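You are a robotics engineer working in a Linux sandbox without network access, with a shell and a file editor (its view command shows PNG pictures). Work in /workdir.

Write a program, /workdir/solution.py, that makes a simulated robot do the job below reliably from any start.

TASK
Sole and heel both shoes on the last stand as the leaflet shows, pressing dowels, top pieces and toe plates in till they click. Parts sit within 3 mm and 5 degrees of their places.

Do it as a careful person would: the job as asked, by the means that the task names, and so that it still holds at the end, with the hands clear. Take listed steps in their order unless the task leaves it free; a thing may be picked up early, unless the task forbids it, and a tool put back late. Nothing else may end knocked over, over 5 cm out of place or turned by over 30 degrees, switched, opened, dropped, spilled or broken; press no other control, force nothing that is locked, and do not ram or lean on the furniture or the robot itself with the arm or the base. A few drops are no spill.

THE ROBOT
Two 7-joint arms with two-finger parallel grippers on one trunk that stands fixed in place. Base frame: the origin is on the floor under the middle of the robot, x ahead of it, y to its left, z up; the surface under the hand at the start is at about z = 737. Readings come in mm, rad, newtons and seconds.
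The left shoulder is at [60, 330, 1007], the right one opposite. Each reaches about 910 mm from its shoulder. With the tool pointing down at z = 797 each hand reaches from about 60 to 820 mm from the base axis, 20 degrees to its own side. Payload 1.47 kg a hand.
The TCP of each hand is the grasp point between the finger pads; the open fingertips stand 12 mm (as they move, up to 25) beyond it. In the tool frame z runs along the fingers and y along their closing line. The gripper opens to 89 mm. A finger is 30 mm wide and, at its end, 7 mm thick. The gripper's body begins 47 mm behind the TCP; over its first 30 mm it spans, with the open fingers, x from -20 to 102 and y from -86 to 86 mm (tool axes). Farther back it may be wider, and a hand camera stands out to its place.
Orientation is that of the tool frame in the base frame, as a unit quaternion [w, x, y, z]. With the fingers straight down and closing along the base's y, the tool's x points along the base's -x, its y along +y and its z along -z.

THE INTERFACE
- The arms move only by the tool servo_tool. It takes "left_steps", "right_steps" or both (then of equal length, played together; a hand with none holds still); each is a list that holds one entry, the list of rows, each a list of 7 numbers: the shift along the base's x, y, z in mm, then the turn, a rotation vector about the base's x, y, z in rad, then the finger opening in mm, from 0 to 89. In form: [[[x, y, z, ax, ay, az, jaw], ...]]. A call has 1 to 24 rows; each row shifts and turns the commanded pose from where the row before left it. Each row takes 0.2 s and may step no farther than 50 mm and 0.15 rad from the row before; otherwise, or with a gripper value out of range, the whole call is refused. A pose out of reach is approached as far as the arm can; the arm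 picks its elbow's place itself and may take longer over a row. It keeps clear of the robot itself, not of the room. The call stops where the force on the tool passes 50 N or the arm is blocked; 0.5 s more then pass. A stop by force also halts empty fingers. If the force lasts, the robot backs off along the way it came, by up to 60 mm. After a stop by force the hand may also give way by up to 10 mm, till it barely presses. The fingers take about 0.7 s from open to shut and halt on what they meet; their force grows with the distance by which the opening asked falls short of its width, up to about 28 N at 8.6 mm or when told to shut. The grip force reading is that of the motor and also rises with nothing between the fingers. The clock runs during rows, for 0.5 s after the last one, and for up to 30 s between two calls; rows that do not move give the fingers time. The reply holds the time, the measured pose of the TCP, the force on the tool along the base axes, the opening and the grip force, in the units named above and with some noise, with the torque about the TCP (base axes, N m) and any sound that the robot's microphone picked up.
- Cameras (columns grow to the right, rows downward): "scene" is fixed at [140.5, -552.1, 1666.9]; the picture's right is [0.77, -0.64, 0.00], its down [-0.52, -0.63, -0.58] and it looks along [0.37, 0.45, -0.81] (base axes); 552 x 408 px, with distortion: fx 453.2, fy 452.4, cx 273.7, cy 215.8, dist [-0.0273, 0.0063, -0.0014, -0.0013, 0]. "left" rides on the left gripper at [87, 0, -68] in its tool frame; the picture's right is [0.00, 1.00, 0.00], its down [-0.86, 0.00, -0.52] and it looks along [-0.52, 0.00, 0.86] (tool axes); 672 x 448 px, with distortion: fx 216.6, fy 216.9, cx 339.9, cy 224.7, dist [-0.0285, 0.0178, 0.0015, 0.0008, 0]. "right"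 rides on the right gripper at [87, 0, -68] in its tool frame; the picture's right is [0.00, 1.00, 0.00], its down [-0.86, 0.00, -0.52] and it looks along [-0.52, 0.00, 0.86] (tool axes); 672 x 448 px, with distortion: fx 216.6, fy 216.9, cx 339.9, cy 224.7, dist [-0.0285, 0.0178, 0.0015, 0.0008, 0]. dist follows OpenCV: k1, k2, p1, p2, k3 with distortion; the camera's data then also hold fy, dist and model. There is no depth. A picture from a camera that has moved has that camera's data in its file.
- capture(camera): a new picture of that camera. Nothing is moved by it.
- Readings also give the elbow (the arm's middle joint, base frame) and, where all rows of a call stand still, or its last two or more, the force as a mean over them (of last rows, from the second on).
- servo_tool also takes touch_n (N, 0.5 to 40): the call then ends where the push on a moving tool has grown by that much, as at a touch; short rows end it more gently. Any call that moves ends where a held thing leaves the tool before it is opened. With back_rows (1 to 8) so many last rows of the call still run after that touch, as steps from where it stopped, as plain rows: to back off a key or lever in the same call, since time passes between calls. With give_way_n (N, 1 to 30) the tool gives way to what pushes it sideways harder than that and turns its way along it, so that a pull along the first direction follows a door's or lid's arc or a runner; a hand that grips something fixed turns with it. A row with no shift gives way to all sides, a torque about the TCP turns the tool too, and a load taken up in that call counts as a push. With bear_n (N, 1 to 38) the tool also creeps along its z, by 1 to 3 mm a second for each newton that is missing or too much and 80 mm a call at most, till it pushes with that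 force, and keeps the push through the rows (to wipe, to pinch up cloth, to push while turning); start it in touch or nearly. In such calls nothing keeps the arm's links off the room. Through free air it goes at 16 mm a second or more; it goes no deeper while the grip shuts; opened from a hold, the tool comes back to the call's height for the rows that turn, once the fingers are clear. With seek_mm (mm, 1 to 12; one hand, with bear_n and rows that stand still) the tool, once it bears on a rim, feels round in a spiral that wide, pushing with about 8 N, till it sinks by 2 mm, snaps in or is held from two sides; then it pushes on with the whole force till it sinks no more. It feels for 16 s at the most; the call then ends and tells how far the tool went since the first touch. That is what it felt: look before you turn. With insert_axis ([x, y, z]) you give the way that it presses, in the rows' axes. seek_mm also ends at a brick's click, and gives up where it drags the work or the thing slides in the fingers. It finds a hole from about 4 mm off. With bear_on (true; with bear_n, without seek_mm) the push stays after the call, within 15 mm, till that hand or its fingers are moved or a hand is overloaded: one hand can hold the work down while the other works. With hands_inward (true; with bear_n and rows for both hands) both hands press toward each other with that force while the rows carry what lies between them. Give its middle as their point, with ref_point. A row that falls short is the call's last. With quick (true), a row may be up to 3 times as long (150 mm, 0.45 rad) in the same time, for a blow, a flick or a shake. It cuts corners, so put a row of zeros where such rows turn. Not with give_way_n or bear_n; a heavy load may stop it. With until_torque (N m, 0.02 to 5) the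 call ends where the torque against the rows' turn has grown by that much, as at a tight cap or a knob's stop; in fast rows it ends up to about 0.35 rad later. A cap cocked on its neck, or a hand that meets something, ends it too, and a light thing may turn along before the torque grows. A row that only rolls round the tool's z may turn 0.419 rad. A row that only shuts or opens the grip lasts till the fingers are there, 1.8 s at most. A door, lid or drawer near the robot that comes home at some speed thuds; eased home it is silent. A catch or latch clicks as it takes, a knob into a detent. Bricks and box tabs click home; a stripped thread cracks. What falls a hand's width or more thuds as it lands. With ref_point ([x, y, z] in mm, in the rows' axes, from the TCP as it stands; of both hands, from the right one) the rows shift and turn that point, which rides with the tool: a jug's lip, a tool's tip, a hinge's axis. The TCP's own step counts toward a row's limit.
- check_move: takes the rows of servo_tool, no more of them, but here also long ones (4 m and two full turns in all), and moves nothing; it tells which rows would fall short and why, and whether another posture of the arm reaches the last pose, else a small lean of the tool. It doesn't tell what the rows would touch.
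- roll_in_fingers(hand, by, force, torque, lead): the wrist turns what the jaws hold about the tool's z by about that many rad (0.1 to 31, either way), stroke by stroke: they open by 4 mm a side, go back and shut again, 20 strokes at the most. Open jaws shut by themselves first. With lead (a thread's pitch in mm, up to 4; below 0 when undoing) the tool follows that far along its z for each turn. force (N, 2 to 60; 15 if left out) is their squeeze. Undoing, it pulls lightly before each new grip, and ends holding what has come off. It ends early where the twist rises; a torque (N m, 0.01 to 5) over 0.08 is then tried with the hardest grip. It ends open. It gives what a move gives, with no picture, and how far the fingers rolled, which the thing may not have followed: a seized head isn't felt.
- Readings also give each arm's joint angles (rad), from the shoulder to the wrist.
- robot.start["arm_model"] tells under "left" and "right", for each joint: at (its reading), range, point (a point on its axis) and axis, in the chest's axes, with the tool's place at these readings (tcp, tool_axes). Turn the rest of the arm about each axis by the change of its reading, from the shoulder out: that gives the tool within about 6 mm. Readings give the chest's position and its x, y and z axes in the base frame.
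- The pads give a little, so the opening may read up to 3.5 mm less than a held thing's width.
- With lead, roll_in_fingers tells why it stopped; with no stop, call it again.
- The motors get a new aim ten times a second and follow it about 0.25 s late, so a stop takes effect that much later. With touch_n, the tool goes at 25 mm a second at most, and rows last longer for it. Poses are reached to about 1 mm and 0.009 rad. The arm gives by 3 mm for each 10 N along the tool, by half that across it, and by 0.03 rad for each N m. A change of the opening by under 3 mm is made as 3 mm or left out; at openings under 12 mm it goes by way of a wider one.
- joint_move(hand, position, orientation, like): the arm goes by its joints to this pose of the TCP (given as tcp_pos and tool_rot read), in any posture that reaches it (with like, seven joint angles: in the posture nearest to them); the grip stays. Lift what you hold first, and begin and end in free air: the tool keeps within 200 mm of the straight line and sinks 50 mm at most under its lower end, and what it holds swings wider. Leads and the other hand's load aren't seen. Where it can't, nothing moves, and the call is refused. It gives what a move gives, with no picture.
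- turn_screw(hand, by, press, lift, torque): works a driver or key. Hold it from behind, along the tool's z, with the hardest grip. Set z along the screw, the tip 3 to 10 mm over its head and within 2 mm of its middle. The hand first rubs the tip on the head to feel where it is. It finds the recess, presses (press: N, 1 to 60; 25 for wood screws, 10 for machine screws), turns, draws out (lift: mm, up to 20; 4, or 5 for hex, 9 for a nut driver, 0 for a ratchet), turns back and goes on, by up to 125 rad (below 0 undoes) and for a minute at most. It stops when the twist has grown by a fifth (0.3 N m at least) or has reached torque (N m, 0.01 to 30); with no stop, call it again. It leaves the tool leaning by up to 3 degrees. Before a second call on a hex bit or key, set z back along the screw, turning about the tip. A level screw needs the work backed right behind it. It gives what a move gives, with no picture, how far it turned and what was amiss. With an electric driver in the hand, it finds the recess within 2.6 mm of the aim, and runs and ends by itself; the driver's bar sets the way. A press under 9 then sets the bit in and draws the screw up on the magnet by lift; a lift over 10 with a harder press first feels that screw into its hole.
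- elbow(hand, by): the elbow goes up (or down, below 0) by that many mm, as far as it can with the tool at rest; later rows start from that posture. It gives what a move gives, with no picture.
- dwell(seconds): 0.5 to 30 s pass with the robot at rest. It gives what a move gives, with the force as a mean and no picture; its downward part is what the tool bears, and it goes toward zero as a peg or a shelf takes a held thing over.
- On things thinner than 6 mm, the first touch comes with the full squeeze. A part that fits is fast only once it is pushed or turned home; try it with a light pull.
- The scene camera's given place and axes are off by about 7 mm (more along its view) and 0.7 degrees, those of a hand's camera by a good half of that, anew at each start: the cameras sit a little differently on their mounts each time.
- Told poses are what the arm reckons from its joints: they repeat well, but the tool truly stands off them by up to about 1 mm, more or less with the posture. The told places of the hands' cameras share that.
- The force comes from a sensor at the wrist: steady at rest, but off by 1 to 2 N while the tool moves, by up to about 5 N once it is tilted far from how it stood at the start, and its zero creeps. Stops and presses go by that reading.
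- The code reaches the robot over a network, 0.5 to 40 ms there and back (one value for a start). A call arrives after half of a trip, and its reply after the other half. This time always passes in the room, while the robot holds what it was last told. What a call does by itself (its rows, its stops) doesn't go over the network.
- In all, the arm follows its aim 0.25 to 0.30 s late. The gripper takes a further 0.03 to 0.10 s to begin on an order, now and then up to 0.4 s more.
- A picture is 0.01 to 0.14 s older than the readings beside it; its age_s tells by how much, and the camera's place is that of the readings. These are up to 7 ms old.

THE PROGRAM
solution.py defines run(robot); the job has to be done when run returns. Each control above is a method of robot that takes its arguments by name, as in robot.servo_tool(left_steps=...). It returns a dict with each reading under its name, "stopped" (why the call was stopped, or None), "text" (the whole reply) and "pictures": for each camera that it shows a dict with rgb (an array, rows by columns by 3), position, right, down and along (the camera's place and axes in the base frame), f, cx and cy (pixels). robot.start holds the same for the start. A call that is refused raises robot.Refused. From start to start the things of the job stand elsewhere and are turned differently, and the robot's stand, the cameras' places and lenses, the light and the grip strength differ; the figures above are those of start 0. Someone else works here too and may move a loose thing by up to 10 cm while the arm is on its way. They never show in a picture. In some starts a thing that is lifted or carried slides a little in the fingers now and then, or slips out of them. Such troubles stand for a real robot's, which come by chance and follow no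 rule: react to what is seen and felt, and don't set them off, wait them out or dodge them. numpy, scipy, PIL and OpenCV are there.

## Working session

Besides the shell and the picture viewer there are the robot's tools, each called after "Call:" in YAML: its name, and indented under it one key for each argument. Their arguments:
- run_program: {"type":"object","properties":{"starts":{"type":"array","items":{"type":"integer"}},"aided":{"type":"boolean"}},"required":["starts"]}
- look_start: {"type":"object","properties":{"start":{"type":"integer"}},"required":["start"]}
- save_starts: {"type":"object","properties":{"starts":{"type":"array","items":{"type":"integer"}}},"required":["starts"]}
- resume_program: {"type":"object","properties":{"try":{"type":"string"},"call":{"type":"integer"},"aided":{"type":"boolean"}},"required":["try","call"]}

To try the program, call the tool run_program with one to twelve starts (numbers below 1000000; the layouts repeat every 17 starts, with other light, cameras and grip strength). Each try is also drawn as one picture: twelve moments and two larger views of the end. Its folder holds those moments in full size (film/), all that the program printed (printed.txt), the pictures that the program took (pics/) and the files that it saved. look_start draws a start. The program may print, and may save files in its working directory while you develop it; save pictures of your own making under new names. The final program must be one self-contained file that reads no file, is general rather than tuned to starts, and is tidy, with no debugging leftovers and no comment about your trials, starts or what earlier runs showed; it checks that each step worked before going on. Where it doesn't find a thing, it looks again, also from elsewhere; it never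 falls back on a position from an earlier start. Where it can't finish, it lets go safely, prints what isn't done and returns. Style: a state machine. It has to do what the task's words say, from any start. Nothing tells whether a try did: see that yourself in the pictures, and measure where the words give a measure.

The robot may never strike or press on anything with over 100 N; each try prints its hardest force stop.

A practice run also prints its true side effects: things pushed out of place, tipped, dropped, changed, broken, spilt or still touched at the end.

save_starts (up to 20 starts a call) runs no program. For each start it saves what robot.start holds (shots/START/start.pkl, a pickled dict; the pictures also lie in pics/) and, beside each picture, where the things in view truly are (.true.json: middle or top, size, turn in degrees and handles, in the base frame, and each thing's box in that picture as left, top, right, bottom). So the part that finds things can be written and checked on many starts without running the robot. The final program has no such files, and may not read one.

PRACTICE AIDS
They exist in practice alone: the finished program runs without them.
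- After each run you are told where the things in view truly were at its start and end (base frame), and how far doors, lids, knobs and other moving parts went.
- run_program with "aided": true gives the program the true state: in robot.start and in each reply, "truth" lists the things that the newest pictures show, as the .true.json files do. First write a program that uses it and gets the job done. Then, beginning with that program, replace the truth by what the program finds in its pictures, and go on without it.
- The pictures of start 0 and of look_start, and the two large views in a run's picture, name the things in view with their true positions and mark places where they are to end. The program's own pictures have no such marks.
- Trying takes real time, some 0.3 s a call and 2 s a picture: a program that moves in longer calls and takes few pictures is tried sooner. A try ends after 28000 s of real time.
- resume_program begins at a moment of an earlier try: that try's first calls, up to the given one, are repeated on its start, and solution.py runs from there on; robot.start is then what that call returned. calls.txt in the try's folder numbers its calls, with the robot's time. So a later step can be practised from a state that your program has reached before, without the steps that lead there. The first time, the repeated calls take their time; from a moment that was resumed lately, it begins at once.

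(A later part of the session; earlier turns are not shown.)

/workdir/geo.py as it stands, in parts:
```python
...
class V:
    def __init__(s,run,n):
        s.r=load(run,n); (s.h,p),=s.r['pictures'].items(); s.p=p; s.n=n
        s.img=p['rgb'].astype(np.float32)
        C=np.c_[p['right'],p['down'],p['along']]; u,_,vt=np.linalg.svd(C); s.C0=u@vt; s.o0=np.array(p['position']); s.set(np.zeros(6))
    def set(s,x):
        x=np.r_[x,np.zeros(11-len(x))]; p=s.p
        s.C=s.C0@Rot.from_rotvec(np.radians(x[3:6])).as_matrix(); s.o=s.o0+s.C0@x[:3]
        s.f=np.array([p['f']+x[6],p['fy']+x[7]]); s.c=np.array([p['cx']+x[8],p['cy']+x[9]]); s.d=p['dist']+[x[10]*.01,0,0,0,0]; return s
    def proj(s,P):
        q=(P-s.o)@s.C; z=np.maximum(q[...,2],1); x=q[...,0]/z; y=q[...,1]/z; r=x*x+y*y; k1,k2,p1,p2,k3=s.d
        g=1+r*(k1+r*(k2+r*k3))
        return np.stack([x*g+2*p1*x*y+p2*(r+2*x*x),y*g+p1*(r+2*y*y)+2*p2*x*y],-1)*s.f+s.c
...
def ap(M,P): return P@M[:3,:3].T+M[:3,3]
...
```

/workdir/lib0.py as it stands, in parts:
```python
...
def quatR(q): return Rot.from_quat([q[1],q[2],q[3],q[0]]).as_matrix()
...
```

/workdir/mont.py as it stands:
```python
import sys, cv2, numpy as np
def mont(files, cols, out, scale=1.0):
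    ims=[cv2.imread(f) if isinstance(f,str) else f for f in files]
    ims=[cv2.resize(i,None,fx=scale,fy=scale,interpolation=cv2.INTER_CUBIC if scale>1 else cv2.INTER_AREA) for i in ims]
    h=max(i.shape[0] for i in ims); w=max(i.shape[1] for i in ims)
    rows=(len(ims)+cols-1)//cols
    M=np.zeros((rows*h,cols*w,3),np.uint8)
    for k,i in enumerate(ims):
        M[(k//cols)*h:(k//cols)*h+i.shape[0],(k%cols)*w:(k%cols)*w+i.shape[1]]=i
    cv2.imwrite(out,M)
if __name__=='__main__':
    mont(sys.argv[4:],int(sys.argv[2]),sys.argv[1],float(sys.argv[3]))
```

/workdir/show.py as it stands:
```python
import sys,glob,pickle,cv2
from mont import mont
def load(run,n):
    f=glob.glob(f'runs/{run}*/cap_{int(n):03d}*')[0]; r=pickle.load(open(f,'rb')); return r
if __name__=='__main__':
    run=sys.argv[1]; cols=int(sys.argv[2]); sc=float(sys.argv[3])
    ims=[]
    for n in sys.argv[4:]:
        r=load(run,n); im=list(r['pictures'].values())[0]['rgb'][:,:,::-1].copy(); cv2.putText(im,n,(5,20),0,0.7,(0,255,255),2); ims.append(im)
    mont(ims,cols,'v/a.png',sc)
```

```bash
cd /workdir; cat > tr.py <<'E'
import json,pickle
def truth(s):
    T={}
    for c in ['left','right','scene']:
        for t in json.load(open(f'/workdir/shots/{s}/pics/000_{c}.true.json'))['things']: T[(t['name'],tuple(t['centre']))]=t
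    return [T[k] for k in sorted(T,key=lambda k:(k[0],k[1][1]))]
def start(s): return pickle.load(open(f'/workdir/shots/{s}/start.pkl','rb'))
E
python3 - <<'E'
from geo import *
from tr import *
for s in range(17):
    a,b=truth(s),truth(s+17); p=start(s+17)['pictures']['left']
    print(s,[(x['name'],x['centre'],y['centre'],x['tilt'],y['tilt']) for x,y in zip(a,b) if np.abs(np.subtract(x['centre'],y['centre'])).max()>1][:2],p['f'],p['rgb'].shape)
mont([cv2.imread(f'shots/{s}/pics/000_{h}.png') for s,h in zip(range(17,33),['left','right']*8)],4,'v/a.png',.7)
E
```

```text
0 [('cork filler', [451.0, -328.0, 757.0], [451.0, -328.0, 755.0], 0, 0), ('cork filler', [554.0, 384.0, 757.0], [554.0, 384.0, 755.0], 0, 0)] 216.6 (448, 672, 3)
1 [('cork filler', [410.0, -261.0, 763.0], [410.0, -261.0, 755.0], 0, 0), ('cork filler', [461.0, 451.0, 763.0], [461.0, 451.0, 755.0], 0, 0)] 216.6 (448, 672, 3)
2 [('cork filler', [505.0, -451.0, 763.0], [505.0, -451.0, 761.0], 0, 0), ('cork filler', [493.0, 358.0, 763.0], [493.0, 358.0, 761.0], 0, 0)] 216.6 (448, 672, 3)
3 [('cork filler', [555.0, -340.0, 768.0], [555.0, -340.0, 757.0], 0, 0), ('cork filler', [504.0, 426.0, 768.0], [504.0, 426.0, 757.0], 0, 0)] 216.6 (448, 672, 3)
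4 [('cork filler', [484.0, -387.0, 750.0], [484.0, -387.0, 763.0], 0, 0), ('cork filler', [556.0, 320.0, 750.0], [556.0, 320.0, 763.0], 0, 0)] 216.6 (448, 672, 3)
5 [('cork filler', [545.0, -377.0, 751.0], [545.0, -377.0, 762.0], 0, 0), ('cork filler', [619.0, 374.0, 751.0], [619.0, 374.0, 762.0], 0, 0)] 216.6 (448, 672, 3)
6 [('cork filler', [664.0, -249.0, 758.0], [664.0, -249.0, 754.0], 0, 0), ('cork filler', [608.0, 481.0, 758.0], [608.0, 481.0, 754.0], 0, 0)] 216.6 (448, 672, 3)
7 [] 216.6 (448, 672, 3)
8 [('cork filler', [633.0, -326.0, 759.0], [633.0, -326.0, 770.0], 0, 0), ('cork filler', [555.0, 443.0, 759.0], [555.0, 443.0, 770.0], 0, 0)] 216.6 (448, 672, 3)
9 [('cork filler', [532.0, -308.0, 762.0], [532.0, -308.0, 759.0], 0, 0), ('cork filler', [712.0, 372.0, 762.0], [712.0, 372.0, 759.0], 0, 0)] 216.6 (448, 672, 3)
10 [('cork filler', [646.0, -276.0, 768.0], [646.0, -276.0, 766.0], 0, 0), ('cork filler', [612.0, 480.0, 768.0], [612.0, 480.0, 766.0], 0, 0)] 216.6 (448, 672, 3)
11 [('cork filler', [416.0, -400.0, 756.0], [416.0, -400.0, 758.0], 0, 0), ('cork filler', [591.0, 309.0, 756.0], [591.0, 309.0, 758.0], 0, 0)] 216.6 (448, 672, 3)
12 [('cork filler', [428.0, -514.0, 759.0], [428.0, -514.0, 764.0], 0, 0), ('cork filler', [534.0, 253.0, 759.0], [534.0, 253.0, 764.0], 0, 0)] 216.6 (448, 672, 3)
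13 [('cork filler', [527.0, -334.0, 768.0], [527.0, -334.0, 756.0], 0, 0), ('cork filler', [542.0, 367.0, 768.0], [542.0, 367.0, 756.0], 0, 0)] 216.6 (448, 672, 3)
14 [] 216.6 (448, 672, 3)
15 [('cork filler', [469.0, -258.0, 766.0], [469.0, -258.0, 762.0], 0, 0), ('cork filler', [526.0, 461.0, 766.0], [526.0, 461.0, 762.0], 0, 0)] 216.6 (448, 672, 3)
16 [('cork filler', [446.0, -445.0, 760.0], [446.0, -445.0, 767.0], 0, 0), ('cork filler', [537.0, 309.0, 760.0], [537.0, 309.0, 767.0], 0, 0)] 216.6 (448, 672, 3)
```

View /workdir/v/a.png

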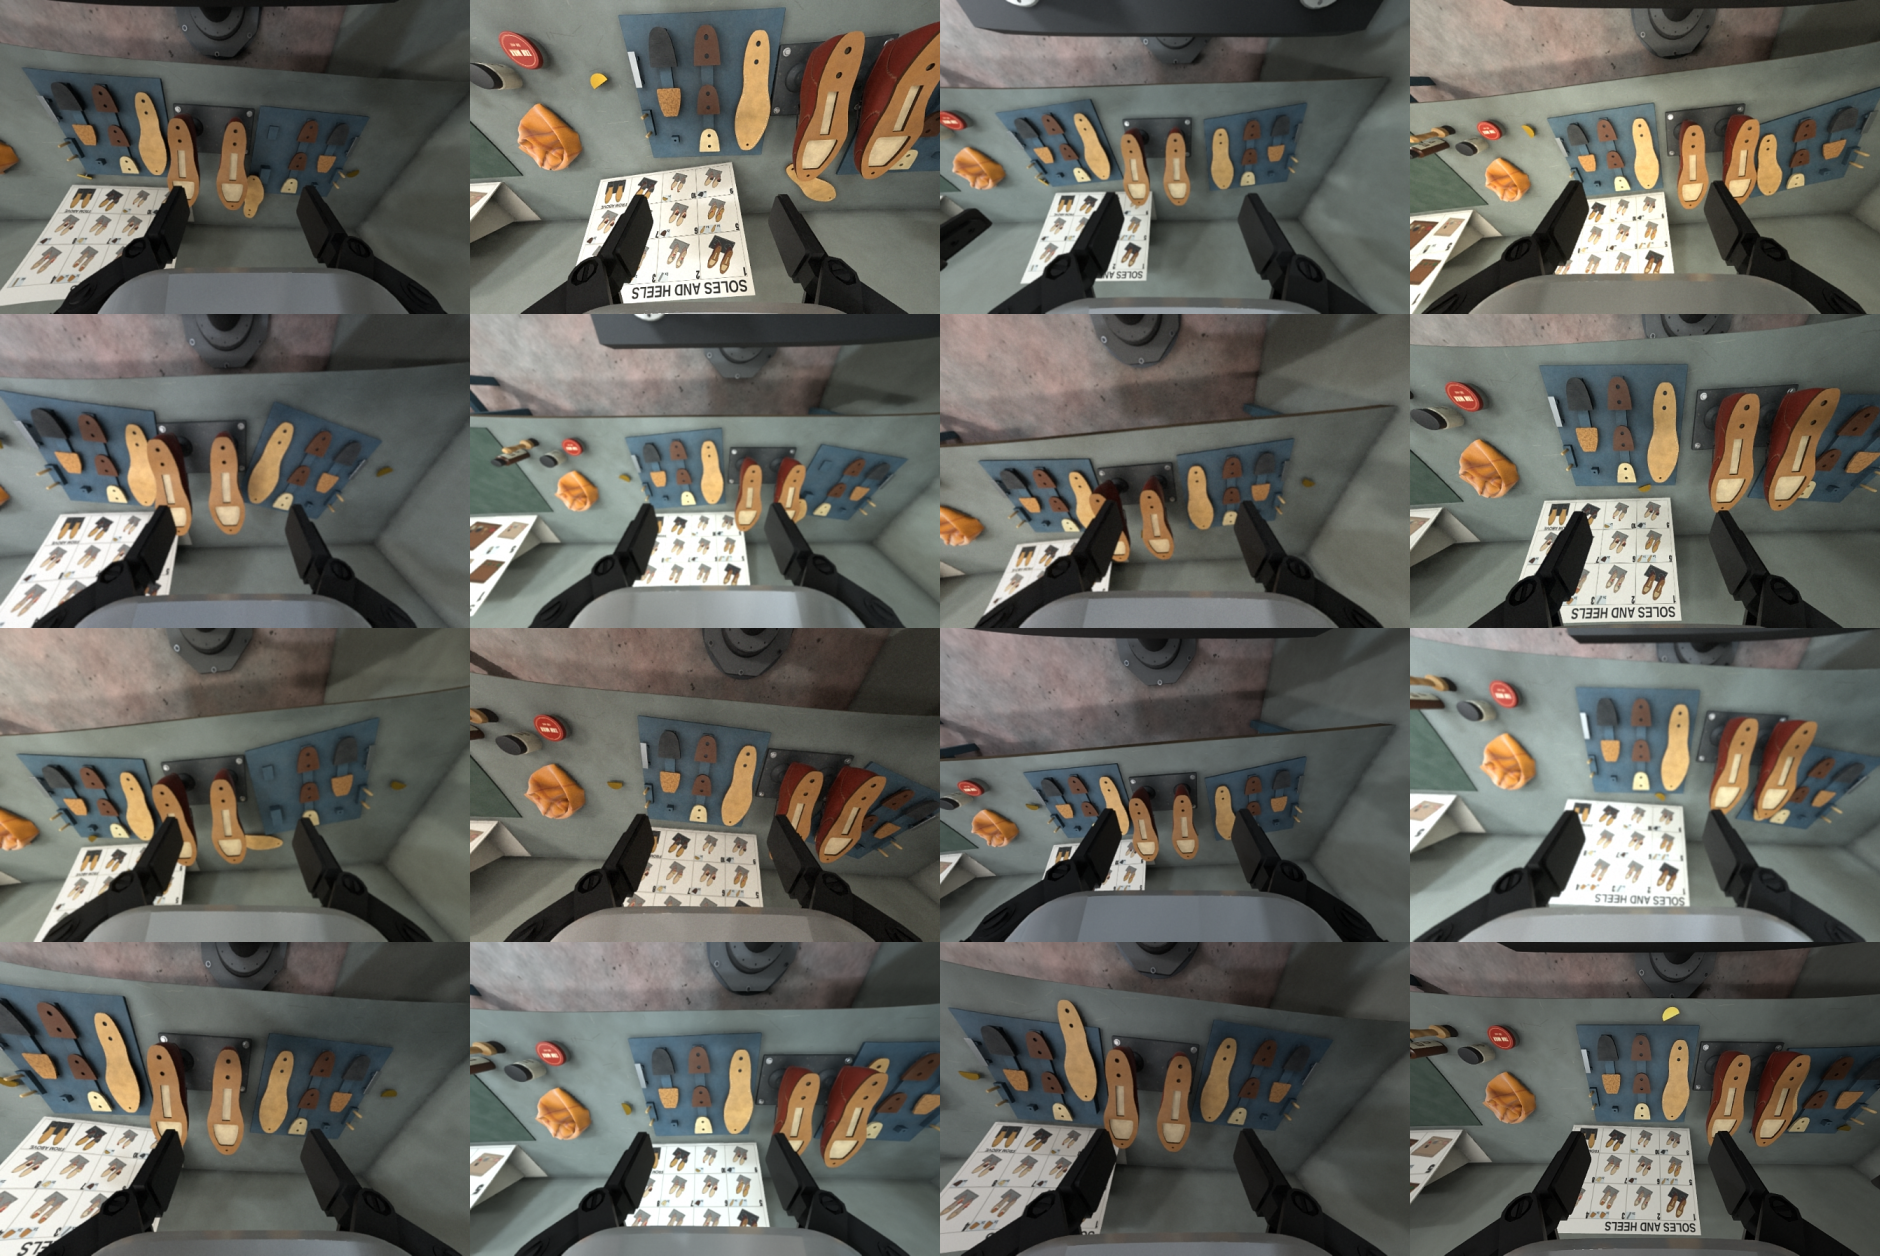

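```bash
cd /workdir; cat > c1.py <<'E'
from geo import *
from tr import *
import collections
def feat(c): c=np.log(np.array(c,float)+6); return np.stack([c[...,0]-c[...,2],2*c[...,1]-c[...,0]-c[...,2],c.mean(-1)],-1)
S=collections.defaultdict(list)
for s in range(34):
  d=start(s)
  for h in('left','right'):
    im=d['pictures'][h]['rgb']; F=feat(im[:400:3,::3]).reshape(-1,3); m=(abs(F[:,0])<.35)&(F[:,2]>4.0)&(F[:,2]<5.2)&(F[:,1]>0); ref=np.median(F[m],0); S['ref'].append(ref)
    for t in json.load(open(f'shots/{s}/pics/000_{h}.true.json'))['things']:
        if 'box' not in t or (t['centre'][1]>0)!=(h=='left'): continue
        l,tp,r,b=t['box']; u,v=(l+r)//2,(tp+b)//2
        if 20<u<650 and 10<v<250: S[t['name']].append(feat(np.median(im[v-1:v+2,u-1:u+2].reshape(-1,3),0))-ref)
for k,v in S.items(): print(k,len(v),*np.percentile(v,[3,25,50,75,97],axis=0).T)
cal=[2.0,3.3,5.4,-0.2,0.36,0.33]
def tip(w): return np.sqrt(55**2-(w/2-8.94)**2)-29.7
ims=[]
for n in (1,3,6):
    v=V('003',n).set(cal); w=v.r['right_opening']; M=np.eye(4); M[:3,:3]=quatR(v.r['right_tool_rot']); M[:3,3]=v.r['right_tcp_pos']
    u0={1:400,3:360,6:290}[n]
    im=cv2.resize((255*(v.img[235:445,u0:u0+160,::-1]/255)**.45).astype(np.uint8),None,fx=3.5,fy=3.5,interpolation=cv2.INTER_CUBIC)
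    for c,L in (((0,255,0),[(15,0,0),(15,7,0),(15,9,-20),(15,13,-38),(15,0,-38),(15,0,0),(-15,0,0),(-15,0,-38),(15,0,-38)]),((0,0,255),[(12,4,-38),(12,19,-40),(12,34,-55),(12,42,-70)])):
        P=np.array(L)+[0,w/2,tip(w)]; cv2.polylines(im,[((v.proj(ap(M,P))-[u0,235]+.5)*3.5).round().astype(np.int32)],False,c)
    ims.append(im)
mont(ims,3,'v/b.png')
M=T([392.7,-19.4,861.8,-4]); ims=[]
for run,n in (('004',33),('004',36),('003',40)):
    v=V(run,n).set(cal); im=(255*(v.img[:,:,::-1]/255)**.6).astype(np.uint8).copy()
    for lo,hi in (((-30,-47,-124),(112,167,-114)),((-21,-30,-75),(110,30,0)),((110,-39,-45),(170,39,15)),((170,-37,-20),(224,34,15))):
        C=np.array([[x,y,z] for x in(lo[0],hi[0]) for y in(lo[1],hi[1]) for z in(lo[2],hi[2])]); U=v.proj(ap(M,C)).round().astype(int)
        for i in range(8):
            for b in(1,2,4):
                if not i&b: cv2.line(im,tuple(U[i]),tuple(U[i|b]),(0,255,0))
    ims.append(im[:,56:616])
mont(ims,3,'v/c.png'); cv2.imwrite('v/a.png',np.vstack([cv2.imread('v/b.png'),cv2.imread('v/c.png')]))
E
python3 c1.py
```

```text
ref 68 [-0.08 -0.02  0.02  0.05  0.12] [0.07 0.09 0.1  0.12 0.15] [4.38 4.52 4.59 4.67 4.77]
steel shank 66 [-0.07 -0.05 -0.04 -0.03 -0.02] [-0.1  -0.07 -0.06 -0.02 -0.  ] [-0.42 -0.29  0.42  0.6   0.74]
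cork filler 55 [0.73 0.76 0.77 0.79 0.85] [0.03 0.05 0.07 0.08 0.11] [-0.22  0.06  0.14  0.31  0.43]
dark heel lift 125 [0.43 0.49 0.58 0.64 0.67] [-0.25 -0.23 -0.21 -0.2  -0.17] [-0.75 -0.49 -0.39 -0.21 -0.05]
leather sole 53 [0.49 0.61 0.63 0.65 0.68] [0.05 0.07 0.08 0.09 0.12] [0.22 0.34 0.43 0.49 0.59]
pale heel lift 28 [0.26 0.32 0.38 0.4  0.41] [0.06 0.08 0.09 0.09 0.12] [0.44 0.58 0.67 0.72 0.76]
heel dowel 48 [0.29 0.35 0.43 0.48 0.54] [-0.05  0.02  0.06  0.1   0.17] [-0.32 -0.12 -0.02  0.04  0.18]
rubber top piece 34 [-0.06 -0.04 -0.03 -0.02 -0.  ] [-0.11 -0.09 -0.07 -0.05 -0.02] [-0.63 -0.49 -0.41 -0.32 -0.19]
toe plate 25 [0.63 1.17 1.23 1.28 1.33] [0.38 0.61 0.69 0.71 0.75] [-0.24 -0.1   0.02  0.29  0.62]
```

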